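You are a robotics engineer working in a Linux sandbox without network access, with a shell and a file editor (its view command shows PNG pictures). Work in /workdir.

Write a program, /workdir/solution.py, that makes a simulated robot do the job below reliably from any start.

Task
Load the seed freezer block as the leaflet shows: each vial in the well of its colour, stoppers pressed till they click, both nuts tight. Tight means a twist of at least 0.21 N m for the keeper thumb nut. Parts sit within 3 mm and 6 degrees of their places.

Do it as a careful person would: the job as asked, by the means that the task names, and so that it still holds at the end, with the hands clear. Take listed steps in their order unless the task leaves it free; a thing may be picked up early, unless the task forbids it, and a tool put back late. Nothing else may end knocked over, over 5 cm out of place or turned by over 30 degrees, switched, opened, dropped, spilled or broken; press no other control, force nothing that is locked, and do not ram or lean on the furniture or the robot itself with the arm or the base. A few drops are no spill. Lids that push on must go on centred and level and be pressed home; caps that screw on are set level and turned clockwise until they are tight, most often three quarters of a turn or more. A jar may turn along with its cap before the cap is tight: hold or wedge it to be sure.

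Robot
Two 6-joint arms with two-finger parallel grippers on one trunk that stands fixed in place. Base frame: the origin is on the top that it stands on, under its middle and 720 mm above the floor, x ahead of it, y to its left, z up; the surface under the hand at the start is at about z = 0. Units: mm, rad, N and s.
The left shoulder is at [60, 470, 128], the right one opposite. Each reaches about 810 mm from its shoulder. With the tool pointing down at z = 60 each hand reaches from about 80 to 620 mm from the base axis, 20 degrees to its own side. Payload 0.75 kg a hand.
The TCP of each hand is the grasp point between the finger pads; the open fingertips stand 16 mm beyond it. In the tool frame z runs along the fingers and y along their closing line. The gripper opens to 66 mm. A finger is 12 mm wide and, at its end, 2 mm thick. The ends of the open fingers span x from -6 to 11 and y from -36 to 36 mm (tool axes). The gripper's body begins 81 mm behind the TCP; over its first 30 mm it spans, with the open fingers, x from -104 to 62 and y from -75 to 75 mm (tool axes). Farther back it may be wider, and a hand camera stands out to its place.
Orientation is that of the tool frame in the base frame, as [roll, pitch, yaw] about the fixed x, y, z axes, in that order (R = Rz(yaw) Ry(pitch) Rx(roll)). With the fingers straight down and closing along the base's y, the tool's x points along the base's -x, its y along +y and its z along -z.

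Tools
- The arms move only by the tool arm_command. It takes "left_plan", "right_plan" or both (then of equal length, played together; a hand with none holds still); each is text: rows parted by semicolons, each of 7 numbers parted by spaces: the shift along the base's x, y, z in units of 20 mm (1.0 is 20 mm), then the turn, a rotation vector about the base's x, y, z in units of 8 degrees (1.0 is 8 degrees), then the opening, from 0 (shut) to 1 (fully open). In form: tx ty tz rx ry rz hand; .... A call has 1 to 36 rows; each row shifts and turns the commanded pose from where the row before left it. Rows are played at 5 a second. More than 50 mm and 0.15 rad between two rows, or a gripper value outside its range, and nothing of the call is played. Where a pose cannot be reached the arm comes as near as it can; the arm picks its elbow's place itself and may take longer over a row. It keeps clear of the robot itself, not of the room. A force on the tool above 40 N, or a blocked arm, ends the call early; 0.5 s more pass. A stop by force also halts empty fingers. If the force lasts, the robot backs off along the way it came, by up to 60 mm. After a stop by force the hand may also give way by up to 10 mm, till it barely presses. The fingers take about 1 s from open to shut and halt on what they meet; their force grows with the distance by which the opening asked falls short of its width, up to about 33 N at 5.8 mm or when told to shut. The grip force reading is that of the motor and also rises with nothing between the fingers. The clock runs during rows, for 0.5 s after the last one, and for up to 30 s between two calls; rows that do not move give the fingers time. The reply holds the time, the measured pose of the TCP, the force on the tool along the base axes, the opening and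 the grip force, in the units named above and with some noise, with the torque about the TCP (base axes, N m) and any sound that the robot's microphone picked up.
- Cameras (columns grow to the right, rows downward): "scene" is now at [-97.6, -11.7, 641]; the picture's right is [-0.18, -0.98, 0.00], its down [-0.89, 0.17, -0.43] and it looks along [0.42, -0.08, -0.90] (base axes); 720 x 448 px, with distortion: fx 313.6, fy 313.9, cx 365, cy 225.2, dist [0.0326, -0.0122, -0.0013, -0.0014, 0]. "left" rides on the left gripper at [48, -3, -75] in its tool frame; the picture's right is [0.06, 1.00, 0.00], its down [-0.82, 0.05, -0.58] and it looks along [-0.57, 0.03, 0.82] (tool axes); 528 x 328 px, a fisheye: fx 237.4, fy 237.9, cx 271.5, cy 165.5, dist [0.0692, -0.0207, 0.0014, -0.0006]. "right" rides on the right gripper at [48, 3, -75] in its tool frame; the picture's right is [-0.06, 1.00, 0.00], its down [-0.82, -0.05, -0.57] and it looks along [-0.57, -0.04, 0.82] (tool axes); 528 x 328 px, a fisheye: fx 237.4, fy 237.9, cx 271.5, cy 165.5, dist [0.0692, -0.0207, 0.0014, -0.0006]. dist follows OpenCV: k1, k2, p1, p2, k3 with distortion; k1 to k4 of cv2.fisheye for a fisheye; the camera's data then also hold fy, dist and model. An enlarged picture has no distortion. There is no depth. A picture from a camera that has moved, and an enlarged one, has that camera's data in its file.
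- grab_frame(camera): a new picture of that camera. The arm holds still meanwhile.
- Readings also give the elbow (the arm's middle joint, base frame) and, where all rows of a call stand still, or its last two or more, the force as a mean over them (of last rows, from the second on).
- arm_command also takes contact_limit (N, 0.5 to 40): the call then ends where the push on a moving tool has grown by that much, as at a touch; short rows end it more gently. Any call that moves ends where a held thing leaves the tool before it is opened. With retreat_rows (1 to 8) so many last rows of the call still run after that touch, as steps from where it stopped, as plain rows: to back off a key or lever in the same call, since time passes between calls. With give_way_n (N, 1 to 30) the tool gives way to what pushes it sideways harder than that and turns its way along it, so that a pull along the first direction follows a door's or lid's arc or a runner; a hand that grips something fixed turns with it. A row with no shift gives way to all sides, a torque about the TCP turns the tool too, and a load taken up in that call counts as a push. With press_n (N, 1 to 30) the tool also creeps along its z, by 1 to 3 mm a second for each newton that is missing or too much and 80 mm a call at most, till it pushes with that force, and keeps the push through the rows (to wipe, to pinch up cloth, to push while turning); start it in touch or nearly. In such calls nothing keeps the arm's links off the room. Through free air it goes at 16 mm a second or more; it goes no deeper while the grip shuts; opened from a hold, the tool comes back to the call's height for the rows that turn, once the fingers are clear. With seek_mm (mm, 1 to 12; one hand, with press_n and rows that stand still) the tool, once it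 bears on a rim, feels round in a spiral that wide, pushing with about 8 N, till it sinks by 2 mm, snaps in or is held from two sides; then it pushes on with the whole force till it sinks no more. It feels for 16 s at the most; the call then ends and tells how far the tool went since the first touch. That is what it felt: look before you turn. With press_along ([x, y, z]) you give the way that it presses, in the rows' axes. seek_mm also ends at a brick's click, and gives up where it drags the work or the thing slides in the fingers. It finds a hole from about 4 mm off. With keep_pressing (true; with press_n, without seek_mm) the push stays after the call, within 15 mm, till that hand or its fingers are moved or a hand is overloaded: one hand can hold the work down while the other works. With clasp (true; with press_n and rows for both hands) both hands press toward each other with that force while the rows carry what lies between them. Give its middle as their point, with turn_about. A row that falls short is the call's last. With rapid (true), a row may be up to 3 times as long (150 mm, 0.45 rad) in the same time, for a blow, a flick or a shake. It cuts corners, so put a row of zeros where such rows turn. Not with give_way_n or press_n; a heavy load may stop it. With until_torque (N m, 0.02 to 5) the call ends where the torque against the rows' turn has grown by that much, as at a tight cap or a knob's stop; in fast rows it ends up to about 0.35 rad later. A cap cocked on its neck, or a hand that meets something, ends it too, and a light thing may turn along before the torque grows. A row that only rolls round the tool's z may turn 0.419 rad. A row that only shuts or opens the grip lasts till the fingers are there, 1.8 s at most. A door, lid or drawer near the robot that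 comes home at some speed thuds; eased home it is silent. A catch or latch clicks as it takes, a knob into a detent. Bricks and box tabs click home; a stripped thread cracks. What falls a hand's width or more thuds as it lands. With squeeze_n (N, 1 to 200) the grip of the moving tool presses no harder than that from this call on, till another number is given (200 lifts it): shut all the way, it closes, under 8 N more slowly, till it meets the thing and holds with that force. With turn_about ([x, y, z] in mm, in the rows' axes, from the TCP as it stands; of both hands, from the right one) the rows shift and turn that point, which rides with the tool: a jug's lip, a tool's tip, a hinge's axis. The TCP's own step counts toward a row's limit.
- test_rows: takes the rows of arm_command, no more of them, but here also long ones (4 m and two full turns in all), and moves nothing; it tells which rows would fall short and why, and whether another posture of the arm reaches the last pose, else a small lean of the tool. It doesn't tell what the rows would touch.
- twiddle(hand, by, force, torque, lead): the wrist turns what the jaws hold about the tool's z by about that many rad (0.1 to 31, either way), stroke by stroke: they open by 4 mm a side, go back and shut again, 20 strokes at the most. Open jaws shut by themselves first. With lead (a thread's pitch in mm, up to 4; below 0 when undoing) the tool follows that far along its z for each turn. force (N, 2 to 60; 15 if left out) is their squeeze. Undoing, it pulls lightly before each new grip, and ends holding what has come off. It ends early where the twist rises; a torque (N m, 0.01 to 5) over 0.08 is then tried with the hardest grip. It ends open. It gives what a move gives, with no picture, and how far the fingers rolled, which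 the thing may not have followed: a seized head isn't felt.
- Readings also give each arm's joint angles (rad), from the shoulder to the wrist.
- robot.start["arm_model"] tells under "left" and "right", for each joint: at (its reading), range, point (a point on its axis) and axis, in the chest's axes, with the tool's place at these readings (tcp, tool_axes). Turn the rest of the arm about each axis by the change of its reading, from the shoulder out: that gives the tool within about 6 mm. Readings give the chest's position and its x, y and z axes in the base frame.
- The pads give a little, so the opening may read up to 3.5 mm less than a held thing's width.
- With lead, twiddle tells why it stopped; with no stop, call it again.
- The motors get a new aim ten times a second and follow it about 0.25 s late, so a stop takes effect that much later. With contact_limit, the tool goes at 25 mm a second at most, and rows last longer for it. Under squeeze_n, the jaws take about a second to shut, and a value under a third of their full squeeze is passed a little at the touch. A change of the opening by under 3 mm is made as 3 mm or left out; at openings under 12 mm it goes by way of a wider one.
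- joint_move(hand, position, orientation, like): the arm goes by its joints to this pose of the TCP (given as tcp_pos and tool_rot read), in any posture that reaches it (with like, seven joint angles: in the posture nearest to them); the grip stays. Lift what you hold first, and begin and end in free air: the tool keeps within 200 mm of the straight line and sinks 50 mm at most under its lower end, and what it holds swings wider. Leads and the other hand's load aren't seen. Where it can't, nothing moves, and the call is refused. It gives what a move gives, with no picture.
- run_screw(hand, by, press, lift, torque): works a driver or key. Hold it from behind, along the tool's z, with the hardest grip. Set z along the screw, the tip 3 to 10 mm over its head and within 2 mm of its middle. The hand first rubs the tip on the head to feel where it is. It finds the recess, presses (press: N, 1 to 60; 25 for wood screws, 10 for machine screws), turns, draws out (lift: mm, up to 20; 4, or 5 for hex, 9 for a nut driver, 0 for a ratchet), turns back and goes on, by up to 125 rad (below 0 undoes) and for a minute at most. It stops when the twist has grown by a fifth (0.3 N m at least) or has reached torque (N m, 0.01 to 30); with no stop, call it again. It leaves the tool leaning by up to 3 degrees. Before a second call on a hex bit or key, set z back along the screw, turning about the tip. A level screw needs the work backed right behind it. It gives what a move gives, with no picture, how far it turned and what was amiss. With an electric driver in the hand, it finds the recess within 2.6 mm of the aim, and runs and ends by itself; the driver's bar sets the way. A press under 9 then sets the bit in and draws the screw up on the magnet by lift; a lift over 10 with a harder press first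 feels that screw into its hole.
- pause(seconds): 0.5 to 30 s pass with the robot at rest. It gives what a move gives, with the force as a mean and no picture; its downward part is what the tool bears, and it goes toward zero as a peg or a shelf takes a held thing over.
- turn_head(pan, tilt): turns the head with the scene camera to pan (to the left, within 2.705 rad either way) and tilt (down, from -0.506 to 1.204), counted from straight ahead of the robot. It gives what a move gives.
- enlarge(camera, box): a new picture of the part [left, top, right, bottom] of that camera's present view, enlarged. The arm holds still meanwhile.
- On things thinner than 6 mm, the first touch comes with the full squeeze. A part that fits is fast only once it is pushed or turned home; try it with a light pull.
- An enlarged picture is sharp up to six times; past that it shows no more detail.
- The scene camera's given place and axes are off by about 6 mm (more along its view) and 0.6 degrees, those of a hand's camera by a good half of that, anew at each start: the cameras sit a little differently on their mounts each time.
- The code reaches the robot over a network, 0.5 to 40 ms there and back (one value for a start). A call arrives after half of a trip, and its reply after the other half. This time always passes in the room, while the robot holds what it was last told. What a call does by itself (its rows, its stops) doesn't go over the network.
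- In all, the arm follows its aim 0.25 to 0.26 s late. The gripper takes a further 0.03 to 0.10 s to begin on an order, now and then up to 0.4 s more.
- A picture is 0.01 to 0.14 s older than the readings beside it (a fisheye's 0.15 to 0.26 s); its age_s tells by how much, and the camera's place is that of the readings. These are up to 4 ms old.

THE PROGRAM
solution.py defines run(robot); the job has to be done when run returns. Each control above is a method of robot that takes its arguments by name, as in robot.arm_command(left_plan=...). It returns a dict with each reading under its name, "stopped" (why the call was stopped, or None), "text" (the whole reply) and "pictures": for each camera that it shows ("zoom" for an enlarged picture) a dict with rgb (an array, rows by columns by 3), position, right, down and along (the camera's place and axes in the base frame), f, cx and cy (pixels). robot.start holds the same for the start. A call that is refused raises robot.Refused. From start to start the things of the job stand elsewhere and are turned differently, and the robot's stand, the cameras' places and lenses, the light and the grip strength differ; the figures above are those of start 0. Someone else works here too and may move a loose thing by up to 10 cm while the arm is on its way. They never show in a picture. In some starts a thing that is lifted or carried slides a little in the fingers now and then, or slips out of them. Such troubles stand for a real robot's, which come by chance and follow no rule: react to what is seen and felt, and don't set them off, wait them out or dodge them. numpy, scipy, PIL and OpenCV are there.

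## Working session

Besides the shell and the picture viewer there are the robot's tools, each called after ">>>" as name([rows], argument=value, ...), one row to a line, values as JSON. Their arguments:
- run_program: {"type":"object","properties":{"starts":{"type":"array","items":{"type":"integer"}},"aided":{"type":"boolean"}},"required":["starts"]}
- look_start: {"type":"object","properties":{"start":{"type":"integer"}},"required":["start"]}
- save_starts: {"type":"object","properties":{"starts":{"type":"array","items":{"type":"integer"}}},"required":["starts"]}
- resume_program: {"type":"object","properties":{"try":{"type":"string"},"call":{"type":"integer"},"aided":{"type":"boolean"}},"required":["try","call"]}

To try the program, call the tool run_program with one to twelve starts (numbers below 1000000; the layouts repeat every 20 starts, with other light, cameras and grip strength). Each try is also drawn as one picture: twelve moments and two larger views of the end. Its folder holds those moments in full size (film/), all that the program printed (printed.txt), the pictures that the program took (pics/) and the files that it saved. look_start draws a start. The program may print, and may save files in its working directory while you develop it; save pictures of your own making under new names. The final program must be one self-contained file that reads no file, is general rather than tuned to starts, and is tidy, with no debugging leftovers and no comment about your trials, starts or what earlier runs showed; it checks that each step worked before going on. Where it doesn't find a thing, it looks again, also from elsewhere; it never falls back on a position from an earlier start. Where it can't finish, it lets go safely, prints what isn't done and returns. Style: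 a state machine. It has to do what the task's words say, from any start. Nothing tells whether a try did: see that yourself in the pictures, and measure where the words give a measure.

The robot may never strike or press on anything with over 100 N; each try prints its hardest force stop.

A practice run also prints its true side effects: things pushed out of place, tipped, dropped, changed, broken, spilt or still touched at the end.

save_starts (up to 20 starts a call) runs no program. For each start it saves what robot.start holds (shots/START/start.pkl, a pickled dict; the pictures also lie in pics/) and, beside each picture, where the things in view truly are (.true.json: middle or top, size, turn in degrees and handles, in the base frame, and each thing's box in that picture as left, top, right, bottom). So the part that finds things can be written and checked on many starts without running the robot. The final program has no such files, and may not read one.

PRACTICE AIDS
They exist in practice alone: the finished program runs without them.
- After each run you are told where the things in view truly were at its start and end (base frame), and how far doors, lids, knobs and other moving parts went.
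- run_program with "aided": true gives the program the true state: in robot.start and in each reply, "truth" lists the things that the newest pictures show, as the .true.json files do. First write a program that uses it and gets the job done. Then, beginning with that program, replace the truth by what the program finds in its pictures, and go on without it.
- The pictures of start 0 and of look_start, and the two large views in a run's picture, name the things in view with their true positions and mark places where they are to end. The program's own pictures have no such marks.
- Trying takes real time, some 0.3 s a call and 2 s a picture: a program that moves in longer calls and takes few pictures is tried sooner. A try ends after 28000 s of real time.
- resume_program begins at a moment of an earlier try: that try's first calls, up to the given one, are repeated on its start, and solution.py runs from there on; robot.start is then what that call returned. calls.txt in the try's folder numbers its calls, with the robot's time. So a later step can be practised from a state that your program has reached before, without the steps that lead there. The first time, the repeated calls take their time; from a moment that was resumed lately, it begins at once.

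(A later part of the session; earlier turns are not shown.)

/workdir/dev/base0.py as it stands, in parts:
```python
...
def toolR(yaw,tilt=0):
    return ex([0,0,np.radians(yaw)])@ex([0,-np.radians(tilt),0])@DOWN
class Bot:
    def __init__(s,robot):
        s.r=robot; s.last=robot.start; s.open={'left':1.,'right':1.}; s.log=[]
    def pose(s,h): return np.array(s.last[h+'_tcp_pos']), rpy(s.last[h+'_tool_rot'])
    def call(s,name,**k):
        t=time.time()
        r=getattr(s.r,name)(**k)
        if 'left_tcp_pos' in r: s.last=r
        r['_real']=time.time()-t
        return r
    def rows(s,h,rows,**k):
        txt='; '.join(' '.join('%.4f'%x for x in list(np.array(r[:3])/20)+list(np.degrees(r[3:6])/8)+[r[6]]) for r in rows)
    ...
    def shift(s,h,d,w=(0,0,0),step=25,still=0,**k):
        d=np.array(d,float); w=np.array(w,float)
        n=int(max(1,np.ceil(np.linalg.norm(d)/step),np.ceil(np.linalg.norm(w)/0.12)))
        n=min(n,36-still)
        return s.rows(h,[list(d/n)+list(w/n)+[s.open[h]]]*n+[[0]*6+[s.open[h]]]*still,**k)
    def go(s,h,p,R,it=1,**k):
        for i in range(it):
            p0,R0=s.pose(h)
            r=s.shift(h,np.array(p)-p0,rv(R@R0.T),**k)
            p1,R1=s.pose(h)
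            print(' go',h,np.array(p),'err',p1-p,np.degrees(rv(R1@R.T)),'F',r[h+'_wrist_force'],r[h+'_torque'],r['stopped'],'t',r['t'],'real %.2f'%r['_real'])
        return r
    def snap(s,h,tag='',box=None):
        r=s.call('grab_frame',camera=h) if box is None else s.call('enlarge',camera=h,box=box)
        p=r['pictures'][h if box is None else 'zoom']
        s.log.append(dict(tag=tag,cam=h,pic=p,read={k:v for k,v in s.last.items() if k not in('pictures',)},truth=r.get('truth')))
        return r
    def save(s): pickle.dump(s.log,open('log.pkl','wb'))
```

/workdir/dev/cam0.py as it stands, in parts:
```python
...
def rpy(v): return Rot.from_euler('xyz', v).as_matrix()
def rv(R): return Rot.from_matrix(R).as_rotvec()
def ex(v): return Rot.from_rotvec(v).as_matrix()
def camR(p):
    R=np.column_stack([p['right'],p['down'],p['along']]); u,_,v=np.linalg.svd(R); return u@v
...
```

```bash
cd /workdir; cat > dev/kin0.py <<'EOF'
from cam0 import *
J=[0,1,3,4,5,6]
def chain(m,q):
    # returns axes, points, tcp, R in base frame
    R=np.eye(3); t=np.array([0,0,128.]); ax=[];pt=[]
    for j in J:
        a=R@np.array(m['axis'][j]); a/=np.linalg.norm(a); p=R@np.array(m['point'][j])+t
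        ax.append(a); pt.append(p)
        E=ex(a*(q[j]-m['at'][j])); R=E@R; t=E@(t-p)+p
    return np.array(ax),np.array(pt),R@np.array(m['tcp'])+t,R@np.array(m['tool_axes']).T
EOF
python3 - <<'EOF'
import sys; sys.path.insert(0,'dev')
from kin0 import *
for s in (13,17):
    st=pickle.load(open(f'runs/005_start{s}/start.pkl','rb'))
    D=pickle.load(open(f'tmp/fit{s}.pkl','rb'))
    for h in ('left','right'):
      A=[];Y=[];G=[];fk=[];tags=[];S=[]
      for l,R,t,n,e in D:
        if l['cam']!=h or n<200: continue
        p=l['pic']; R0=camR(p); q=l['read'][h+'_joint angles']
        ax,pt,tcp,Rt=chain(st['arm_model'][h],q)
        tr=np.array(l['read'][h+'_tcp_pos']); Rr=rpy(l['read'][h+'_tool_rot'])
        fk.append(np.r_[tcp-tr,np.degrees(rv(Rt@Rr.T))])
        E=R@R0.T; y=np.r_[t+E@(tr-p['position'])-tr,rv(E)*150]
        Jm=np.vstack([np.cross(ax,tr-pt).T,ax.T*150])
        C=np.zeros((6,6)); C[:3,:3]=Rr; C[3:,3:]=Rr*150*np.pi/180
        W=np.zeros((6,6)); W[:3,:3]=np.eye(3); W[3:,3:]=np.eye(3)*150*np.pi/180; W[:3,3:]=np.cross(np.eye(3),tr-[300,40,26]).T*np.pi/180
        # gravity torques (Nm)
        ms=[(0.8,(pt[1]+pt[2])/2,2),(0.9,(pt[2]+pt[4])/2,3),(0.9,pt[4]+(tr-pt[4])*0.5+Rr@[-15,0,0],6)]
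        tau=np.array([sum(np.cross(c-pt[j],[0,0,-9.81*m])@ax[j]/1000 for m,c,k in ms if j<k) for j in range(6)])
        F=np.r_[l['read'][h+'_wrist_force'],np.array(l['read'][h+'_torque'])*1000/150]
        tf=Jm.T@F/1000
        A.append((Jm*np.pi/180,C,W,tau,tf)); Y.append(y); tags.append(l['tag'])
      Y=np.array(Y); print(s,h,len(Y),'fk',np.mean(fk,0),np.std(fk,0))
      for name,fn in (('off+cam',lambda a:np.hstack([a[0],a[1]])),
            ('+world',lambda a:np.hstack([a[0],a[1],a[2][:,[0,1,2,5]]])),
            ('+grav',lambda a:np.hstack([a[0],a[1],a[2][:,[0,1,2,5]],(a[0]*a[3])[:,1:5]])),
            ('+fric',lambda a:np.hstack([a[0],a[1],a[2][:,[0,1,2,5]],(a[0]*a[3])[:,1:5],a[0]*a[4]]))):
        M=np.vstack([fn(a) for a in A]); x=np.linalg.solve(M.T@M+0.05*np.eye(M.shape[1]),M.T@Y.ravel())
        r=(Y.ravel()-M@x).reshape(-1,6); r[:,3:]*=180/np.pi/150
        print('  ',name,'rms',r.std(0),'\n      x',x)
EOF
```

```text
13 left 42 fk [-0.07 -0.04  0.01 -0.01  0.    0.01] [0.29 0.25 0.35 0.06 0.07 0.06]
   off+cam rms [1.19 1.34 1.07 0.27 0.32 0.26] 
      x [-0.28 -1.19  1.78  1.79 -2.26  0.21 -1.85 -0.08  6.55 -0.3   0.01  0.28]
   +world rms [0.91 1.01 0.66 0.25 0.32 0.27] 
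      x [-0.25 -0.19 -0.2   1.79 -1.4   0.23 -1.72 -0.31  2.78 -0.29  0.07  0.27 -2.62  4.76 -6.48 -0.02]
   +grav rms [0.91 0.99 0.66 0.24 0.33 0.27] 
      x [-0.25  0.02 -0.11  1.78 -1.43  0.13 -1.94 -0.3   4.32 -0.28  0.01  0.2  -2.9   5.26 -4.84  0.01 -0.02 -0.05  0.38  0.8 ]
   +fric rms [0.86 0.82 0.68 0.26 0.33 0.24] 
      x [-0.26  0.01  0.26  1.79 -1.64 -0.08 -1.88 -0.3   4.12 -0.28  0.03  0.   -2.83  5.13 -4.02  0.02 -0.01 -0.09  0.35  0.77  0.04 -0.02  0.    0.23  0.03  2.66]
13 right 42 fk [-0.11 -0.01 -0.14 -0.01  0.02  0.  ] [0.35 0.26 0.4  0.07 0.05 0.06]
   off+cam rms [0.92 0.99 0.61 0.24 0.17 0.34] 
      x [-0.08  0.09  0.18 -0.34  0.4  -1.61  2.4   1.45  4.18  0.11  0.12 -0.72]
   +world rms [0.79 0.73 0.58 0.22 0.16 0.34] 
      x [-0.1  -0.08 -0.4  -0.36  1.03 -1.38  2.5   2.32  1.04  0.13  0.2  -0.54  0.31  0.52 -7.71  0.46]
   +grav rms [0.78 0.73 0.57 0.22 0.16 0.34] 
      x [-0.1  -0.16 -0.08 -0.37  1.   -1.33  2.35  2.29  2.32  0.12  0.16 -0.6   0.37  0.65 -6.78  0.45  0.   -0.07  0.4   0.61]
   +fric rms [0.77 0.69 0.56 0.22 0.16 0.3 ] 
      x [-0.09 -0.09 -0.03 -0.39  0.94 -1.36  2.41  2.32  2.25  0.11  0.18 -0.53  0.34  0.58 -6.54  0.48 -0.   -0.07  0.37  0.66  0.03  0.01  0.    0.1   0.01  3.44]
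17 left 42 fk [-0.02  0.   -0.06  0.01 -0.01  0.01] [0.25 0.21 0.35 0.06 0.06 0.07]
   off+cam rms [0.71 0.74 0.59 0.16 0.24 0.13] 
      x [ 1.11  0.11  0.36 -1.16 -2.19 -0.65 -1.13 -0.23  3.88 -0.04 -0.26  1.02]
   +world rms [0.65 0.63 0.5  0.16 0.23 0.12] 
      x [ 1.    0.32 -0.25 -1.15 -1.83 -1.09 -1.07  0.35  2.71 -0.03 -0.25  1.34 -0.91  1.25 -2.85  0.64]
   +grav rms [0.62 0.62 0.45 0.14 0.22 0.12] 
      x [ 1.02 -0.78  1.12 -1.16 -1.59 -1.1  -1.19  0.31  3.69 -0.02 -0.27  1.23  0.34 -0.99 -4.32  0.57  0.08 -0.27  0.54  0.5 ]
   +fric rms [0.64 0.54 0.45 0.16 0.21 0.11] 
      x [ 1.02 -0.78  1.42 -1.16 -1.67 -0.98 -1.18  0.29  3.61 -0.01 -0.27  1.36  0.43 -1.16 -4.07  0.58  0.08 -0.32  0.61  0.56  0.   -0.    0.    0.08  0.01  1.12]
17 right 42 fk [ 0.13 -0.08 -0.01 -0.   -0.   -0.02] [0.32 0.17 0.4  0.06 0.04 0.06]
   off+cam rms [0.71 1.21 0.88 0.2  0.19 0.1 ] 
      x [-0.35 -0.91  1.85  2.52 -1.96  2.78  1.77  0.84  6.25  0.05 -0.51  2.97]
   +world rms [0.33 0.57 0.76 0.16 0.1  0.09] 
      x [-0.48 -0.1   0.52  2.52 -1.71  2.4   2.02  1.16  1.83  0.11 -0.34  2.48 -1.83 -3.82 -4.17 -0.74]
   +grav rms [0.31 0.59 0.63 0.14 0.09 0.09] 
      x [-0.51  0.18 -2.31  2.55 -1.69  2.46  2.06  1.25  1.57  0.15 -0.32  2.41 -2.45 -5.15 -2.89 -0.73  0.01  0.61 -0.31 -0.5 ]
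   +fric rms [0.31 0.53 0.61 0.15 0.09 0.09] 
      x [-0.51  0.36 -2.25  2.54 -1.77  2.44  2.1   1.35  1.49  0.13 -0.3   2.45 -2.48 -5.22 -2.56 -0.7  -0.01  0.61 -0.37 -0.46 -0.   -0.    0.01 -0.02  0.    0.79]
```

```bash
cd /workdir; python3 - <<'EOF'
s=open('dev/base0.py').read()
s=s.replace("print(' go'","0 and print(' go'")
s=s.replace("        r['_real']=time.time()-t\n","        r['_real']=time.time()-t\n        s.calls.append((name,k,{a:v for a,v in r.items() if a not in('pictures','truth')}))\n")
s=s.replace("s.log=[]","s.log=[]; s.calls=[]")
s=s.replace("def save(s): pickle.dump(s.log,open('log.pkl','wb'))","def save(s): pickle.dump(s.log,open('log.pkl','wb')); pickle.dump(s.calls,open('calls.pkl','wb')); pickle.dump(s.r.start,open('start.pkl','wb'))")
open('dev/base0.py','w').write(s)
EOF
cat dev/base0.py > solution.py; cat >> solution.py <<'EOF'
def run(robot):
    b=Bot(robot)
    rng=np.random.default_rng(1)
    for h,sg in (('left',1),('right',-1)):
        for pos,tilt in (([330,430,200],0),([400,250,170],15),([420,90,170],15),([250,300,170],0)):
            pos=np.array(pos)*[1,sg,1]
            rad=np.degrees(np.arctan2(pos[1]-470*sg,pos[0]-60))
            b.go(h,pos,toolR(rad,tilt),still=1)
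            off=np.zeros(6)
            for i in range(16):
                new=rng.normal(size=6)*[7,7,7,.025,.025,.025]*(1 if i<10 else .4)
                d=new-off; off=new
                b.shift(h,d[:3],d[3:],still=2 if i%2 else 0)
        b.go(h,[330,430*sg,250],toolR(0))
    b.save()
EOF
```

```text
(no output)
```

>>> run_program(starts=[2,6])

```text
start 2: the program ran to its end; ended at 143 s after 138 calls; force stops 0; side effects: none; picture: runs/006_start2/film.png
truly, at the start (base frame, mm): seed freezer block middle [379.0, 124.0, 50.0], turned 174.0 degrees; seed vial middle [202.0, 287.0, 31.0], turned 97.0 degrees; seed vial middle [379.0, 1.0, 31.0], turned -102.0 degrees; seed vial middle [583.0, 108.0, 31.0], turned -102.0 degrees; seed vial middle [517.0, 451.0, 31.0], turned -82.0 degrees; seed vial middle [469.0, 243.0, 31.0], turned -81.0 degrees; seed vial middle [629.0, 314.0, 31.0], turned -49.0 degrees; seed vial middle [557.0, 293.0, 31.0], turned -78.0 degrees; silica gel cartridge middle [556.0, 397.0, 36.0], turned 8.0 degrees; keeper plate middle [485.0, -216.0, 12.0], turned 74.0 degrees; stopper middle [462.0, -29.0, 10.0], turned -164.0 degrees; stopper middle [225.0, 13.0, 10.0], turned -127.0 degrees; stopper middle [143.0, 66.0, 10.0], turned -156.0 degrees; stopper middle [368.0, -138.0, 10.0], turned 166.0 degrees; stopper middle [235.0, -102.0, 10.0], turned 72.0 degrees; stopper middle [309.0, -155.0, 10.0], turned 146.0 degrees
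truly, at the end (base frame, mm): seed freezer block middle [379.0, 124.0, 50.0], turned 174.0 degrees; seed vial middle [202.0, 287.0, 31.0], turned 97.0 degrees; seed vial middle [379.0, 1.0, 31.0], turned -102.0 degrees; seed vial middle [583.0, 108.0, 31.0], turned -102.0 degrees; seed vial middle [517.0, 451.0, 31.0], turned -82.0 degrees; seed vial middle [469.0, 243.0, 31.0], turned -81.0 degrees; seed vial middle [629.0, 314.0, 31.0], turned -49.0 degrees; seed vial middle [557.0, 293.0, 31.0], turned -78.0 degrees; silica gel cartridge middle [556.0, 397.0, 36.0], turned 8.0 degrees; keeper plate middle [485.0, -216.0, 12.0], turned 74.0 degrees; stopper middle [462.0, -29.0, 10.0], turned -164.0 degrees; stopper middle [225.0, 13.0, 10.0], turned -127.0 degrees; stopper middle [143.0, 66.0, 10.0], turned -156.0 degrees; stopper middle [368.0, -138.0, 10.0], turned 166.0 degrees; stopper middle [235.0, -102.0, 10.0], turned 72.0 degrees; stopper middle [309.0, -155.0, 10.0], turned 146.0 degrees

start 6: the program ran to its end; ended at 144 s after 138 calls; force stops 0; side effects: none; picture: runs/006_start6/film.png
truly, at the start (base frame, mm): seed freezer block middle [383.0, -37.0, 50.0], turned -90.0 degrees; seed vial middle [262.0, 387.0, 31.0], turned 149.0 degrees; seed vial middle [212.0, 256.0, 31.0], turned 156.0 degrees; seed vial middle [475.0, 199.0, 31.0], turned -130.0 degrees; seed vial middle [285.0, -70.0, 31.0], turned -47.0 degrees; seed vial middle [486.0, 44.0, 31.0], turned -146.0 degrees; seed vial middle [551.0, -66.0, 31.0], turned -95.0 degrees; seed vial middle [509.0, 309.0, 31.0], turned -15.0 degrees; silica gel cartridge middle [546.0, 29.0, 36.0], turned 23.0 degrees; keeper plate middle [433.0, -448.0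, 12.0], turned 113.0 degrees; stopper middle [201.0, 81.0, 10.0], turned 136.0 degrees; stopper middle [514.0, -249.0, 10.0], turned -73.0 degrees; stopper middle [370.0, -262.0, 10.0], turned -52.0 degrees; stopper middle [548.0, -157.0, 10.0], turned -67.0 degrees; stopper middle [551.0, -18.0, 10.0], turned 96.0 degrees; stopper middle [497.0, -17.0, 10.0], turned 146.0 degrees
truly, at the end (base frame, mm): seed freezer block middle [383.0, -37.0, 50.0], turned -90.0 degrees; seed vial middle [262.0, 387.0, 31.0], turned 149.0 degrees; seed vial middle [212.0, 256.0, 31.0], turned 156.0 degrees; seed vial middle [475.0, 199.0, 31.0], turned -130.0 degrees; seed vial middle [285.0, -70.0, 31.0], turned -47.0 degrees; seed vial middle [486.0, 44.0, 31.0], turned -146.0 degrees; seed vial middle [551.0, -66.0, 31.0], turned -95.0 degrees; seed vial middle [509.0, 309.0, 31.0], turned -15.0 degrees; silica gel cartridge middle [546.0, 29.0, 36.0], turned 23.0 degrees; keeper plate middle [433.0, -448.0, 12.0], turned 113.0 degrees; stopper middle [201.0, 81.0, 10.0], turned 136.0 degrees; stopper middle [514.0, -249.0, 10.0], turned -73.0 degrees; stopper middle [370.0, -262.0, 10.0], turned -52.0 degrees; stopper middle [548.0, -157.0, 10.0], turned -67.0 degrees; stopper middle [551.0, -18.0, 10.0], turned 96.0 degrees; stopper middle [497.0, -17.0, 10.0], turned 146.0 degrees
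```

```bash
cd /workdir; python3 -c "import matplotlib; print(matplotlib.__version__)"; cat > tmp/fr.py <<'EOF'
import sys; sys.path.insert(0,'dev')
from kin0 import *
np.set_printoptions(precision=3)
def jac(m,q):
    ax,pt,p,R=chain(m,q); return np.vstack([np.cross(ax,p-pt).T,ax.T]),p,R
def full(q6): return np.insert(q6,2,0)
def ik(m,p,R,q):
    q=np.array(q,float)
    for _ in range(20):
        Jm,p0,R0=jac(m,q); q[J]+=np.linalg.solve(Jm,np.r_[p-p0,rv(R@R0.T)])
    return q
panels=[]
for s in (2,6):
    st=pickle.load(open(f'runs/006_start{s}/start.pkl','rb')); C=pickle.load(open(f'runs/006_start{s}/calls.pkl','rb'))
    for h in ('left','right'):
        m=st['arm_model'][h]; p=np.array(st[h+'_tcp_pos']); R=rpy(st[h+'_tool_rot']); D=[]
        prev=None
        for name,k,r in C:
            if h+'_plan' not in k: continue
            for row in k[h+'_plan'].split(';'):
                v=np.array(row.split(),float); p=p+v[:3]*20; R=ex(np.radians(v[3:6]*8))@R
            q=ik(m,np.array(r[h+'_tcp_pos']),rpy(r[h+'_tool_rot']),r[h+'_joint angles']); qc=ik(m,p,R,q)
            Jm,_,_=jac(m,q)
            tau=-Jm.T@np.r_[np.array(r[h+'_wrist_force'])/1000,r[h+'_torque']]
            D.append(np.r_[(qc-q)[J],tau,(q-(q if prev is None else prev))[J],q[J]-np.array(r[h+'_joint angles'])[J]]); prev=q
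        D=np.array(D)
        print(s,h,'q ik - q read std',D[:,18:].std(0)*1000)
        row=[]
        for j in range(6):
            e,t,dq=D[:,j],D[:,6+j],D[:,12+j]
            A=np.c_[e,np.ones_like(e)]; x=np.linalg.lstsq(A,t,rcond=None)[0]
            up=dq>.004; dn=dq<-.004
            print('  j',j,'k %.1f off %.2f res %.3f'%(x[0],x[1],(t-A@x).std()),'e+ %.1f±%.1f e- %.1f±%.1f mrad'%(e[up].mean()*1e3,e[up].std()*1e3,e[dn].mean()*1e3,e[dn].std()*1e3),'tau+ %.2f±%.2f tau- %.2f±%.2f'%(t[up].mean(),t[up].std(),t[dn].mean(),t[dn].std()))
            im=np.full((240,240,3),255,np.uint8); cv2.line(im,(120,0),(120,240),(200,)*3); cv2.line(im,(0,120),(240,120),(200,)*3)
            for i,(a,b) in enumerate(zip(dq,e)): cv2.circle(im,(int(120+np.clip(a*1500,-115,115)),int(120-b*5000)),2,[(255,0,0),(0,160,0),(0,0,255),(0,0,0),(200,0,200)][i//17],-1)
            cv2.rectangle(im,(0,0),(239,239),(0,0,0)); row.append(im)
        panels.append(np.hstack(row))
cv2.imwrite('tmp/a.png',np.vstack(panels))
EOF
python3 tmp/fr.py
```

```text
2 left q ik - q read std [0.823 0.752 1.063 0.916 1.022 1.154]
  j 0 k 42.9 off -0.03 res 0.258 e+ 3.7±2.9 e- -3.8±3.2 mrad tau+ 0.24±0.09 tau- -0.27±0.16
  j 1 k -18.5 off -0.71 res 1.313 e+ 10.4±3.5 e- -23.6±10.2 mrad tau+ -1.27±0.53 tau- 0.19±0.56
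  j 2 k 403.2 off 2.32 res 1.880 e+ 3.3±4.1 e- -15.2±4.1 mrad tau+ 4.38±0.94 tau- -4.44±0.97
  j 3 k 3.1 off 0.00 res 0.167 e+ 3.4±2.4 e- -4.3±3.1 mrad tau+ -0.01±0.12 tau- 0.00±0.17
  j 4 k -181.6 off 0.93 res 2.168 e+ 9.1±3.8 e- 0.7±5.2 mrad tau+ -1.47±1.84 tau- 1.47±2.01
  j 5 k -1.1 off -0.00 res 0.032 e+ 2.9±4.3 e- -3.1±3.2 mrad tau+ 0.00±0.03 tau- -0.00±0.03
2 right q ik - q read std [0.824 0.69  0.921 0.87  1.027 1.139]
  j 0 k 32.7 off -0.05 res 0.253 e+ 4.8±3.4 e- -0.8±3.4 mrad tau+ 0.25±0.20 tau- -0.19±0.24
  j 1 k -23.3 off -0.36 res 1.328 e+ 12.1±5.1 e- -18.1±10.5 mrad tau+ -1.09±1.15 tau- 0.16±1.17
  j 2 k 377.2 off 1.79 res 2.502 e+ 4.0±4.8 e- -15.7±5.0 mrad tau+ 4.60±1.34 tau- -5.12±1.06
  j 3 k 5.5 off 0.03 res 0.161 e+ 2.5±3.0 e- -3.4±2.0 mrad tau+ 0.05±0.18 tau- 0.03±0.13
  j 4 k -43.3 off 0.16 res 2.602 e+ 8.8±5.0 e- -1.9±6.2 mrad tau+ -1.05±2.35 tau- 0.37±2.61
  j 5 k 0.7 off 0.00 res 0.034 e+ 5.4±4.8 e- 0.1±4.4 mrad tau+ 0.01±0.03 tau- -0.01±0.03
6 left q ik - q read std [0.698 0.782 1.038 0.828 0.9   1.17 ]
  j 0 k 41.7 off 0.26 res 0.358 e+ -2.5±4.0 e- -9.0±3.9 mrad tau+ 0.39±0.24 tau- -0.37±0.19
  j 1 k -10.8 off -0.54 res 1.166 e+ 14.9±4.6 e- -20.8±9.4 mrad tau+ -1.05±0.56 tau- 0.09±0.26
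  j 2 k 262.3 off 0.59 res 2.480 e+ 6.4±6.8 e- -11.5±8.4 mrad tau+ 4.01±0.97 tau- -3.79±1.28
  j 3 k -3.5 off 0.06 res 0.194 e+ 11.5±2.4 e- 7.2±2.9 mrad tau+ -0.06±0.17 tau- 0.10±0.19
  j 4 k -130.6 off 0.04 res 1.956 e+ 5.3±6.6 e- -5.3±6.2 mrad tau+ -1.07±1.86 tau- 1.24±2.05
  j 5 k 2.6 off 0.02 res 0.029 e+ -4.6±4.8 e- -11.0±3.9 mrad tau+ 0.02±0.03 tau- -0.03±0.02
6 right q ik - q read std [0.662 0.822 0.828 0.876 1.165 1.065]
  j 0 k 38.8 off -0.54 res 0.307 e+ 16.5±4.1 e- 8.9±3.8 mrad tau+ 0.29±0.21 tau- -0.36±0.21
  j 1 k -16.9 off -0.35 res 1.135 e+ 12.0±4.0 e- -20.7±8.9 mrad tau+ -1.16±0.78 tau- 0.07±0.91
  j 2 k 261.7 off 0.75 res 2.883 e+ 4.8±8.3 e- -13.3±7.2 mrad tau+ 4.19±1.29 tau- -4.67±1.09
  j 3 k 0.6 off -0.01 res 0.207 e+ -11.8±3.3 e- -18.7±3.9 mrad tau+ -0.03±0.19 tau- 0.03±0.19
  j 4 k -52.0 off -0.20 res 2.469 e+ -0.8±6.0 e- -9.8±7.4 mrad tau+ -0.89±2.32 tau- 0.45±2.43
  j 5 k 0.9 off -0.02 res 0.033 e+ 20.7±4.9 e- 12.9±5.4 mrad tau+ 0.01±0.03 tau- -0.01±0.03Traceback (most recent call last):
  File "<string>", line 1, in <module>
    import matplotlib; print(matplotlib.__version__)
    ^^^^^^^^^^^^^^^^^
ModuleNotFoundError: No module named 'matplotlib'
```

View /workdir/tmp/a.png

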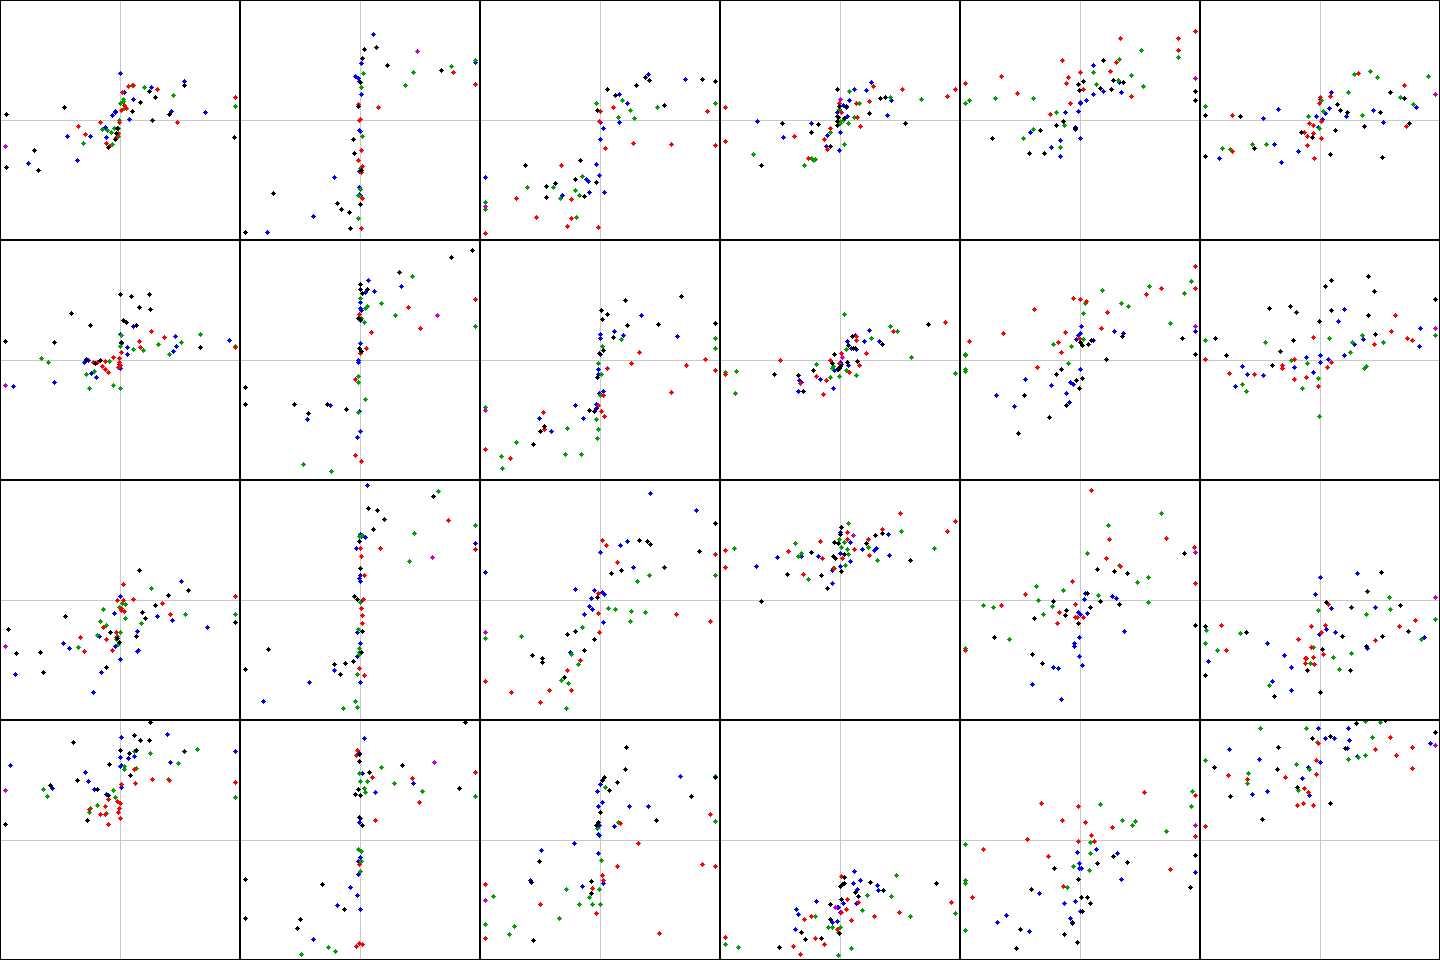

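```bash
cd /workdir; cat > tmp/fr2.py <<'EOF'
exec(open('tmp/fr.py').read().split('panels=[]')[0])
np.set_printoptions(precision=1,linewidth=200,formatter={'float':lambda v:'%5.1f'%v})
s=2;h='left'
st=pickle.load(open(f'runs/006_start{s}/start.pkl','rb')); C=pickle.load(open(f'runs/006_start{s}/calls.pkl','rb'))
m=st['arm_model'][h]; p=np.array(st[h+'_tcp_pos']); R=rpy(st[h+'_tool_rot']); prev=None;prevc=None
for i,(name,k,r) in enumerate(C[:36]):
    for row in k[h+'_plan'].split(';'):
        v=np.array(row.split(),float); p=p+v[:3]*20; R=ex(np.radians(v[3:6]*8))@R
    q=ik(m,np.array(r[h+'_tcp_pos']),rpy(r[h+'_tool_rot']),r[h+'_joint angles']); qc=ik(m,p,R,q)
    ax,pt,tcp,_=chain(m,q)
    F=np.array(r[h+'_wrist_force']); M=np.array(r[h+'_torque'])
    t1=-np.cross(ax,pt[4]-pt)@F/1000-ax@M
    if prev is not None: print(len(k[h+'_plan'].split(';')),'dq',(q-prev)[J]*1e3,'e',(qc-q)[J]*1e3,'t',t1*10,'dt %.1f'%(r['t']-tp))
    prev=q; tp=r['t']
EOF
python3 tmp/fr2.py
```

```text
1 dq [-34.8  -1.0  -6.7  31.4  15.8 -30.6] e [ -3.3   2.8 -14.5   0.9   5.6  -4.8] t [ -2.8  -3.0 -23.0   0.9   2.9  -0.5] dt 0.7
3 dq [ 34.6 -16.7  13.2 -37.5  -9.6  42.0] e [  1.8 -11.5  -0.5  -3.6   1.5  -0.6] t [  3.1 -22.2  16.8  -0.9  -3.2   0.2] dt 1.1
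1 dq [ 20.8  -0.2  13.3  -8.0 -13.0   3.8] e [  6.5 -10.2   5.2  -3.1  -4.1   1.2] t [  3.4 -20.0  16.4  -0.8  -2.8   0.3] dt 0.8
3 dq [ -9.4   0.9  -9.0  17.8  27.8   7.8] e [ -1.5   5.1 -11.9   6.0   5.5   5.4] t [ -0.7   5.0 -16.4   1.2   2.5   0.5] dt 1.1
1 dq [ 43.1 -30.7  32.1   2.6 -12.7  35.7] e [  7.7 -19.3   9.1   2.9  -7.4   2.0] t [  2.7 -23.4  17.4   0.3  -3.0   0.4] dt 0.7
4 dq [  6.0  91.0 -86.5 -55.1  -0.8  17.6] e [  0.1  11.6 -11.5  -0.4   1.7   0.6] t [  1.8  15.2 -19.9  -0.9   2.7   0.1] dt 1.4
1 dq [ -2.8 -61.7  56.8  34.1 -32.9 -37.9] e [  1.7 -22.5   8.2   3.9  -2.5   0.3] t [ -1.2 -25.4  16.8   1.0  -2.6  -0.1] dt 0.7
3 dq [-19.6  -3.0   3.0   6.4   8.7 -14.5] e [ -3.3   8.8 -14.4   4.0  11.0  -6.2] t [ -5.0   9.2 -24.1   1.2   3.3  -0.2] dt 1.2
1 dq [-61.0   9.3 -25.2  21.1  26.5 -67.2] e [ -8.7  17.0 -15.1   7.4   7.6  -7.8] t [ -3.7  15.4 -20.7   1.0   2.8  -0.2] dt 0.7
3 dq [ 57.2   0.4  -2.4 -19.2 -18.7  64.2] e [  1.5  -2.4  -8.9  -0.7  -5.5   2.6] t [  3.2  -9.0 -19.3  -1.4  -3.2   0.4] dt 1.1
1 dq [-28.2  -0.3  18.3   9.5  -3.0 -25.3] e [ -8.0  -2.2   3.2   6.1  -1.5  -8.4] t [ -1.9 -11.2  16.9   1.0  -3.2   0.1] dt 0.8
3 dq [ -5.3  -0.1   2.1  -0.0   0.0  -2.3] e [  0.8   7.7  -1.6  -6.0   3.4   0.7] t [ -3.0  -0.6   9.9  -1.0   2.5  -0.2] dt 1.1
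1 dq [  3.2  -0.2   0.5  -9.3   4.6  -0.7] e [  5.5 -13.5  -0.5  -5.4   3.9  -1.6] t [  2.3 -25.0   8.4  -1.3   1.8   0.0] dt 0.7
3 dq [  8.9  -0.0   0.0  -2.0  -3.0   6.1] e [  4.1 -15.0  -4.0   1.5  -1.8   2.2] t [  0.9 -25.3  -2.5   1.0  -3.5   0.3] dt 1.2
1 dq [ -8.9  -0.9  -0.2   4.0   0.1   1.7] e [ -3.5   8.3 -11.0   2.4   3.2   0.1] t [ -2.9  10.6 -20.1   0.6   3.2  -0.3] dt 0.7
3 dq [ -3.0   0.7  -7.4   5.1   8.8 -27.5] e [  1.4  11.3 -12.2   0.6   5.0   2.0] t [ -2.6  15.0 -21.7   1.3   3.7  -0.1] dt 1.2
9 dq [430.6 277.2 -171.4   2.9 -365.8  28.1] e [  2.6  11.9 -17.8  -4.8   3.2   0.9] t [  3.8  19.0 -23.0  -1.4  -3.1  -0.5] dt 2.3
1 dq [  8.4   2.1  14.9 -23.4 -37.7  33.8] e [  6.9   9.2   3.8  -9.2  -3.7   9.7] t [  0.9  17.8  16.9  -1.2  -3.4  -0.5] dt 0.7
3 dq [ -8.4   1.1 -16.1   9.5  42.0 -77.8] e [ -2.1 -15.5 -14.1   0.4   6.6   2.6] t [ -3.5 -16.9 -19.1   0.8   2.2   0.2] dt 1.2
1 dq [ -5.4  35.6 -31.3   0.4 -10.6  53.8] e [ -2.5   9.6 -13.6  -0.3  -1.0   4.4] t [ -0.9  14.8 -22.0  -1.2  -3.2  -0.5] dt 0.7
3 dq [ 16.2  -2.6  38.0 -19.0 -31.0  23.3] e [  6.5 -29.0   2.5  -7.7   4.3   9.2] t [  4.2 -29.8  14.9  -1.1  -3.2  -0.4] dt 1.1
1 dq [-11.8  61.0 -78.7  54.3  65.8 -64.7] e [ -2.0  10.7 -16.4   4.1  12.4  -5.7] t [ -1.9  14.9 -23.7   1.1   2.1   0.2] dt 0.8
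4 dq [  2.0 -92.4 116.6 -16.3 -74.0  38.5] e [  3.8 -27.8   3.3  -7.8   3.9   8.5] t [  5.1 -33.2  14.6  -1.2  -3.2  -0.4] dt 1.3
1 dq [ -5.2   0.3 -13.7  12.7   9.1 -45.0] e [ -4.9 -14.0 -15.0   3.4   9.5  -4.8] t [ -0.8 -15.1 -22.0   0.9   3.0   0.3] dt 0.8
3 dq [ 35.8  30.4 -48.4 -57.6  34.1  72.5] e [  5.0   6.9 -13.6  -6.9   9.0   8.6] t [  2.1  15.6 -22.3  -1.0   2.7  -0.2] dt 1.1
1 dq [-24.4   1.8 -11.7  33.5  11.1 -59.5] e [ -4.8  -3.2 -11.3   4.5   7.0  -5.8] t [ -3.6   7.0 -16.2   1.0   0.2   0.2] dt 0.8
3 dq [ -3.7   0.1  20.2   5.7 -56.6  62.2] e [ -1.7  -9.7   1.9  -0.7   4.2   3.0] t [ -0.8  -6.9  14.8   0.0  -3.2   0.3] dt 1.2
1 dq [ -0.1  -0.5  12.6   2.0  26.3 -35.5] e [ -0.2 -26.4   0.5  -0.1  12.1  -4.9] t [ -3.8 -29.1  17.0   1.1   3.3   0.5] dt 0.7
3 dq [ -0.9  -1.2 -15.9   0.1  41.1  -0.6] e [ -1.6 -19.6 -19.5  -0.8  14.0  -1.7] t [ -7.1 -27.3 -23.7  -0.5   3.5  -0.4] dt 1.1
1 dq [  0.5   0.9  -2.2  -6.3 -12.8   1.3] e [  3.4 -28.7   3.3  -2.5  -5.6   4.0] t [  9.6 -31.9  10.6  -0.9  -3.3  -0.0] dt 0.8
3 dq [ -1.3 -14.3  23.2   6.4 -16.0   2.5] e [ -3.3 -27.0   0.3   5.8   1.4   1.7] t [ -3.9 -32.8  17.2   1.1  -3.5   0.7] dt 1.1
1 dq [  2.1   0.7 -26.2 -17.4  25.5  -7.6] e [  4.2   6.5 -15.7  -8.2   7.9   0.8] t [  1.8   8.9 -22.6  -0.6   2.9  -0.1] dt 0.8
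3 dq [  2.8  -1.3  20.7  -0.7 -31.2  18.9] e [  2.2 -15.1   1.8   2.2  -2.0   5.5] t [  0.7 -16.9  14.9   1.1  -3.2   0.5] dt 1.1
8 dq [233.5 358.9 -535.6  11.6 143.6  -6.8] e [  4.6   7.1 -22.7   0.5  17.7  -0.7] t [  1.4  22.2 -19.8   0.5   2.8   0.0] dt 2.1
1 dq [  0.9  62.0 -96.9  41.8  27.2   1.2] e [  2.0   9.5 -26.5   6.2  16.4  -0.3] t [  0.2  21.1 -19.1   1.1   1.2   0.3] dt 0.8
```

```bash
cd /workdir; cat dev/base0.py > solution.py; cat >> solution.py <<'EOF'
def run(robot):
    b=Bot(robot); h='left'
    b.go(h,[500,470,170],toolR(0),still=2)
    for d,still in ((10,0),(0,0),(0,0),(-10,0),(0,0),(10,2),(0,0),(-10,2),(0,0),(20,0),(20,0),(-20,2),(-20,2),(5,0),(5,0),(-5,2),(-5,2),(5,3)):
        b.shift(h,[0,d,0],still=still)
    for i in range(14): b.shift(h,[0,.3,0],still=1)
    for i in range(14): b.shift(h,[0,-.5,0],still=1)
    for d in (4,-4,4,-4,7,-7,3,-3): b.shift(h,[0,d,0],still=2)
    b.save()
EOF
cat > tmp/fr3.py <<'EOF'
exec(open('tmp/fr.py').read().split('panels=[]')[0])
np.set_printoptions(precision=1,linewidth=200,formatter={'float':lambda v:'%5.1f'%v})
run=sys.argv[1];h='left'
st=pickle.load(open(f'runs/{run}/start.pkl','rb')); C=pickle.load(open(f'runs/{run}/calls.pkl','rb'))
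m=st['arm_model'][h]; p=np.array(st[h+'_tcp_pos']); R=rpy(st[h+'_tool_rot']); prev=None;prevc=None
for i,(name,k,r) in enumerate(C):
    p0=p
    for row in k[h+'_plan'].split(';'):
        v=np.array(row.split(),float); p=p+v[:3]*20; R=ex(np.radians(v[3:6]*8))@R
    q=ik(m,np.array(r[h+'_tcp_pos']),rpy(r[h+'_tool_rot']),r[h+'_joint angles']); qc=ik(m,p,R,q)
    ax,pt,tcp,_=chain(m,q)
    F=np.array(r[h+'_wrist_force']); M=np.array(r[h+'_torque'])
    t1=-np.cross(ax,pt[4]-pt)@F/1000-ax@M
    print(len(k[h+'_plan'].split(';')),'%5.1f %.1f'%(p[1]-p0[1],p[1]),r[h+'_tcp_pos'],'e',(qc-q)[[0,4,6]]*1e3,'t',t1[[0,3,5]]*10)
EOF
```

```text
(no output)
```

>>> run_program(starts=[2], aided=true)

```text
start 2: the program ran to its end; ended at 54 s after 55 calls; force stops 0; side effects: none; picture: runs/007_start2/film.png
truly, at the start (base frame, mm): seed freezer block middle [379.0, 124.0, 50.0], turned 174.0 degrees; seed vial middle [202.0, 287.0, 31.0], turned 97.0 degrees; seed vial middle [379.0, 1.0, 31.0], turned -102.0 degrees; seed vial middle [583.0, 108.0, 31.0], turned -102.0 degrees; seed vial middle [517.0, 451.0, 31.0], turned -82.0 degrees; seed vial middle [469.0, 243.0, 31.0], turned -81.0 degrees; seed vial middle [629.0, 314.0, 31.0], turned -49.0 degrees; seed vial middle [557.0, 293.0, 31.0], turned -78.0 degrees; silica gel cartridge middle [556.0, 397.0, 36.0], turned 8.0 degrees; keeper plate middle [485.0, -216.0, 12.0], turned 74.0 degrees; stopper middle [462.0, -29.0, 10.0], turned -164.0 degrees; stopper middle [225.0, 13.0, 10.0], turned -127.0 degrees; stopper middle [143.0, 66.0, 10.0], turned -156.0 degrees; stopper middle [368.0, -138.0, 10.0], turned 166.0 degrees; stopper middle [235.0, -102.0, 10.0], turned 72.0 degrees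; stopper middle [309.0, -155.0, 10.0], turned 146.0 degrees
truly, at the end (base frame, mm): seed freezer block middle [379.0, 124.0, 50.0], turned 174.0 degrees; seed vial middle [202.0, 287.0, 31.0], turned 97.0 degrees; seed vial middle [379.0, 1.0, 31.0], turned -102.0 degrees; seed vial middle [583.0, 108.0, 31.0], turned -102.0 degrees; seed vial middle [517.0, 451.0, 31.0], turned -82.0 degrees; seed vial middle [469.0, 243.0, 31.0], turned -81.0 degrees; seed vial middle [629.0, 314.0, 31.0], turned -49.0 degrees; seed vial middle [557.0, 293.0, 31.0], turned -78.0 degrees; silica gel cartridge middle [556.0, 397.0, 36.0], turned 8.0 degrees; keeper plate middle [485.0, -216.0, 12.0], turned 74.0 degrees; stopper middle [462.0, -29.0, 10.0], turned -164.0 degrees; stopper middle [225.0, 13.0, 10.0], turned -127.0 degrees; stopper middle [143.0, 66.0, 10.0], turned -156.0 degrees; stopper middle [368.0, -138.0, 10.0], turned 166.0 degrees; stopper middle [235.0, -102.0, 10.0], turned 72.0 degrees; stopper middle [309.0, -155.0, 10.0], turned 146.0 degrees
```

```bash
cd /workdir; python3 tmp/fr3.py 007_start2
```

```text
10   5.8 470.0 [496.3, 468.9, 167.7] e [ -3.2   1.5  -1.8] t [ -5.5   1.5  -0.0]
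1  10.0 480.0 [496.4, 478.5, 167.9] e [ -3.2  -0.3  -1.6] t [ -2.8   0.8  -0.5]
1   0.0 480.0 [496.6, 478.6, 167.9] e [ -2.9  -0.3  -1.3] t [ -2.9   0.6  -0.4]
1   0.0 480.0 [496.7, 478.6, 168.0] e [ -2.9  -0.3  -1.3] t [ -5.5   0.7  -0.1]
1 -10.0 470.0 [496.9, 472.0, 168.3] e [  4.7  -0.4   5.2] t [ -1.4   1.0   0.4]
1   0.0 470.0 [497.0, 471.8, 168.4] e [  4.3  -0.4   5.9] t [  4.0   0.7   0.2]
3  10.0 480.0 [497.3, 478.6, 168.5] e [ -2.8  -0.5  -1.2] t [ -4.6   0.8  -0.5]
1   0.0 480.0 [497.4, 478.6, 168.5] e [ -2.8  -0.5  -1.2] t [ -5.0   1.0  -0.2]
3 -10.0 470.0 [497.6, 471.2, 168.4] e [  3.0  -0.6   2.4] t [  4.0   0.8   0.5]
1   0.0 470.0 [497.6, 471.2, 168.3] e [  3.0  -0.6   4.6] t [  1.3   0.5   0.5]
1  20.0 490.0 [497.4, 488.4, 168.4] e [ -3.2  -0.4  -3.8] t [ -0.9   0.7  -0.3]
1  20.0 510.0 [496.6, 507.5, 168.4] e [ -4.9  -0.2  -3.3] t [  2.3   0.6   0.1]
3 -20.0 490.0 [497.7, 491.1, 168.3] e [  2.9  -0.4   4.5] t [ -0.0   1.0   0.4]
3 -20.0 470.0 [498.1, 471.4, 168.3] e [  3.5  -0.6   2.9] t [  0.1   0.6   0.4]
1   5.0 475.0 [498.1, 474.1, 168.5] e [ -1.8  -0.6  -2.3] t [ -2.9   0.4  -0.1]
1   5.0 480.0 [498.0, 478.9, 168.2] e [ -2.2  -0.5  -0.6] t [ -3.6   0.4  -0.2]
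3  -5.0 475.0 [498.2, 476.9, 168.3] e [  4.6  -0.5   6.2] t [  0.4   0.8   0.2]
3  -5.0 470.0 [498.0, 471.3, 168.1] e [  3.2  -0.6   2.7] t [ -1.3   0.5   0.5]
4   5.0 475.0 [498.3, 473.8, 168.1] e [ -2.4  -0.6  -3.0] t [ -2.8  -0.0  -0.0]
2   0.3 475.3 [498.3, 473.8, 168.1] e [ -3.1  -0.6  -3.7] t [ -5.9   0.7   0.1]
2   0.3 475.6 [498.4, 474.3, 168.1] e [ -2.7  -0.6  -3.2] t [ -3.1   0.8  -0.1]
2   0.3 475.9 [498.6, 474.7, 168.4] e [ -2.4  -0.6  -3.0] t [ -4.8   0.3   0.2]
2   0.3 476.2 [498.6, 474.8, 168.4] e [ -2.9  -0.6  -3.5] t [ -2.1   0.8  -0.3]
2   0.3 476.5 [498.7, 475.2, 168.4] e [ -2.7  -0.6  -1.1] t [ -1.0   0.3  -0.4]
2   0.3 476.8 [498.6, 475.2, 168.3] e [ -3.3  -0.6  -3.9] t [ -5.5   0.6  -0.4]
2   0.3 477.1 [498.7, 475.6, 168.2] e [ -3.1  -0.6  -1.5] t [ -4.8  -0.1  -0.6]
2   0.3 477.4 [498.7, 475.7, 168.2] e [ -3.6  -0.6  -2.0] t [ -0.7   0.5  -0.3]
2   0.3 477.7 [498.7, 475.7, 168.2] e [ -4.3  -0.6  -4.8] t [ -3.4   0.3  -0.3]
2   0.3 478.0 [499.0, 476.1, 168.2] e [ -4.0  -0.6  -2.4] t [ -3.8   0.1  -0.6]
2   0.3 478.3 [499.0, 476.5, 168.2] e [ -3.8  -0.6  -2.2] t [ -5.0   0.1  -0.4]
2   0.3 478.6 [498.8, 477.7, 168.1] e [ -1.8  -0.6  -0.1] t [ -2.1   0.3  -0.6]
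2   0.3 478.9 [498.8, 477.8, 168.1] e [ -1.8  -1.6  -0.0] t [ -5.2   0.6  -0.2]
2   0.3 479.2 [498.8, 477.9, 168.0] e [ -2.2  -1.5  -0.5] t [ -5.6   0.8  -0.6]
2  -0.5 478.7 [498.7, 477.9, 167.9] e [ -1.1  -1.5   0.6] t [  1.5   0.6   0.3]
2  -0.5 478.2 [498.7, 477.9, 167.8] e [  0.0  -1.5   1.8] t [  1.1   0.2   0.2]
2  -0.5 477.7 [498.7, 477.9, 167.7] e [  1.2  -1.5   2.9] t [  2.4   0.6  -0.1]
2  -0.5 477.2 [498.7, 477.9, 167.6] e [  2.3  -1.5   4.0] t [ -2.2  -0.1   0.5]
2  -0.5 476.7 [498.7, 477.7, 167.4] e [  3.0  -1.5   4.7] t [  0.5  -0.1   0.1]
2  -0.5 476.2 [498.8, 477.2, 167.5] e [  3.0  -1.5   4.7] t [  6.4   0.1   0.7]
2  -0.5 475.7 [498.9, 477.2, 167.5] e [  4.1  -1.5   5.8] t [  2.6   0.4   0.4]
2  -0.5 475.2 [498.8, 476.7, 167.2] e [  4.1  -1.5   5.8] t [  9.4   0.2   0.3]
2  -0.5 474.7 [498.9, 476.2, 167.2] e [  4.1  -1.6   5.8] t [  9.2   0.2  -0.0]
2  -0.5 474.2 [498.9, 474.7, 167.6] e [  1.9  -1.6   3.6] t [  4.3   0.4   0.5]
2  -0.5 473.7 [499.0, 474.6, 167.6] e [  2.8  -1.6   4.5] t [  0.8  -0.2  -0.0]
2  -0.5 473.2 [498.9, 473.8, 167.5] e [  2.1  -1.6   1.6] t [  1.0  -0.0   0.7]
2  -0.5 472.7 [499.0, 473.0, 167.6] e [  1.4  -1.6   0.9] t [  0.5   0.3   0.4]
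2  -0.5 472.2 [499.0, 472.6, 167.6] e [  1.6  -1.6   1.2] t [  1.7   0.0   0.3]
3   4.0 476.2 [499.2, 474.3, 167.2] e [ -3.6  -1.6  -4.1] t [  0.2  -0.1  -0.3]
3  -4.0 472.2 [499.1, 473.2, 167.4] e [  3.0  -1.6   2.5] t [  2.5  -0.0   0.5]
3   4.0 476.2 [499.0, 474.5, 167.1] e [ -3.1  -1.6  -3.6] t [ -1.8  -0.2  -0.2]
3  -4.0 472.2 [499.1, 472.6, 167.0] e [  1.6  -1.6   1.2] t [  3.4   0.1   0.1]
3   7.0 479.2 [498.9, 477.9, 167.1] e [ -2.3  -1.5  -0.5] t [ -0.2   0.3  -0.2]
3  -7.0 472.2 [498.7, 473.9, 166.9] e [  4.6  -1.6   6.3] t [ -0.9   0.2   0.5]
3   3.0 475.2 [498.7, 474.0, 166.8] e [ -2.0  -1.6  -2.5] t [ -5.3   0.2  -0.6]
3  -3.0 472.2 [498.7, 473.5, 166.7] e [  3.7  -1.6   3.2] t [ -2.9   0.0   0.3]
```

```bash
cd /workdir; cat dev/base0.py > solution.py; cat >> solution.py <<'EOF'
def zoom_at(b,cam,X,half):
    p=b.full[cam]
    if cam!='scene':
        pos,R=b.pose(cam); c=(R.T@(np.array(X)-pos)-[48,0,-75])@np.array([[0,1,0],[-.82,0,-.575],[-.575,0,.82]]).T
        r=np.hypot(c[0],c[1]); s=np.arctan2(r,c[2])/r; u=p['cx']+p['f']*c[0]*s; v=p['cy']+p['f']*c[1]*s
    else:
        d=np.array(X)-p['position']; u=p['cx']+p['f']*d@p['right']/(d@p['along']); v=p['cy']+p['f']*d@p['down']/(d@p['along'])
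    H,W=p['rgb'].shape[:2]; k=1 if cam!='scene' else 1.6
    box=[int(max(0,u-half*k)),int(max(0,v-half)),int(min(W,u+half*k)),int(min(H,v+half))]
    b.snap(cam,'z',box=box)
def run(robot):
    b=Bot(robot); h='left'; b.full=robot.start['pictures']
    p=b.full['scene']
    def ground(u,v,z):
        d=p['along']+p['right']*(u-p['cx'])/p['f']+p['down']*(v-p['cy'])/p['f']; return p['position']+d*(z-p['position'][2])/d[2]
    nut=ground(240,217,7); print(nut)
    for X,half,zz in ((nut,40,60),([517,451,31],75,115),([225,13,10],40,55)):
        X=np.array(X,float); d=X[:2]-[60,470]; rad=np.degrees(np.arctan2(d[1],d[0])); d/=np.linalg.norm(d)
        pos=np.r_[X[:2]-d*70,zz]
        b.go(h,pos+[0,0,110],toolR(rad,20),still=1); b.go(h,pos,toolR(rad,20),it=2,still=1)
        zoom_at(b,h,X,half)
        b.go(h,pos+[0,0,130],toolR(rad,20),still=1)
    b.open[h]=0.4
    al=p['along']; 
    pos=np.array([260,150,280.])
    y=-p['right']; z=p['down']; R=np.column_stack([np.cross(y,z),y,z])
    b.go(h,pos,toolR(0),it=1,still=1)
    a=np.arctan2(al[1],al[0])
    for R in (toolR(np.degrees(a),-35),toolR(np.degrees(a),0),toolR(np.degrees(a)-90,0)):
        b.go(h,pos,R,it=2,still=1); zoom_at(b,'scene',pos+R@[0,0,-70],80)
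    b.save()
EOF
```

```text
(no output)
```

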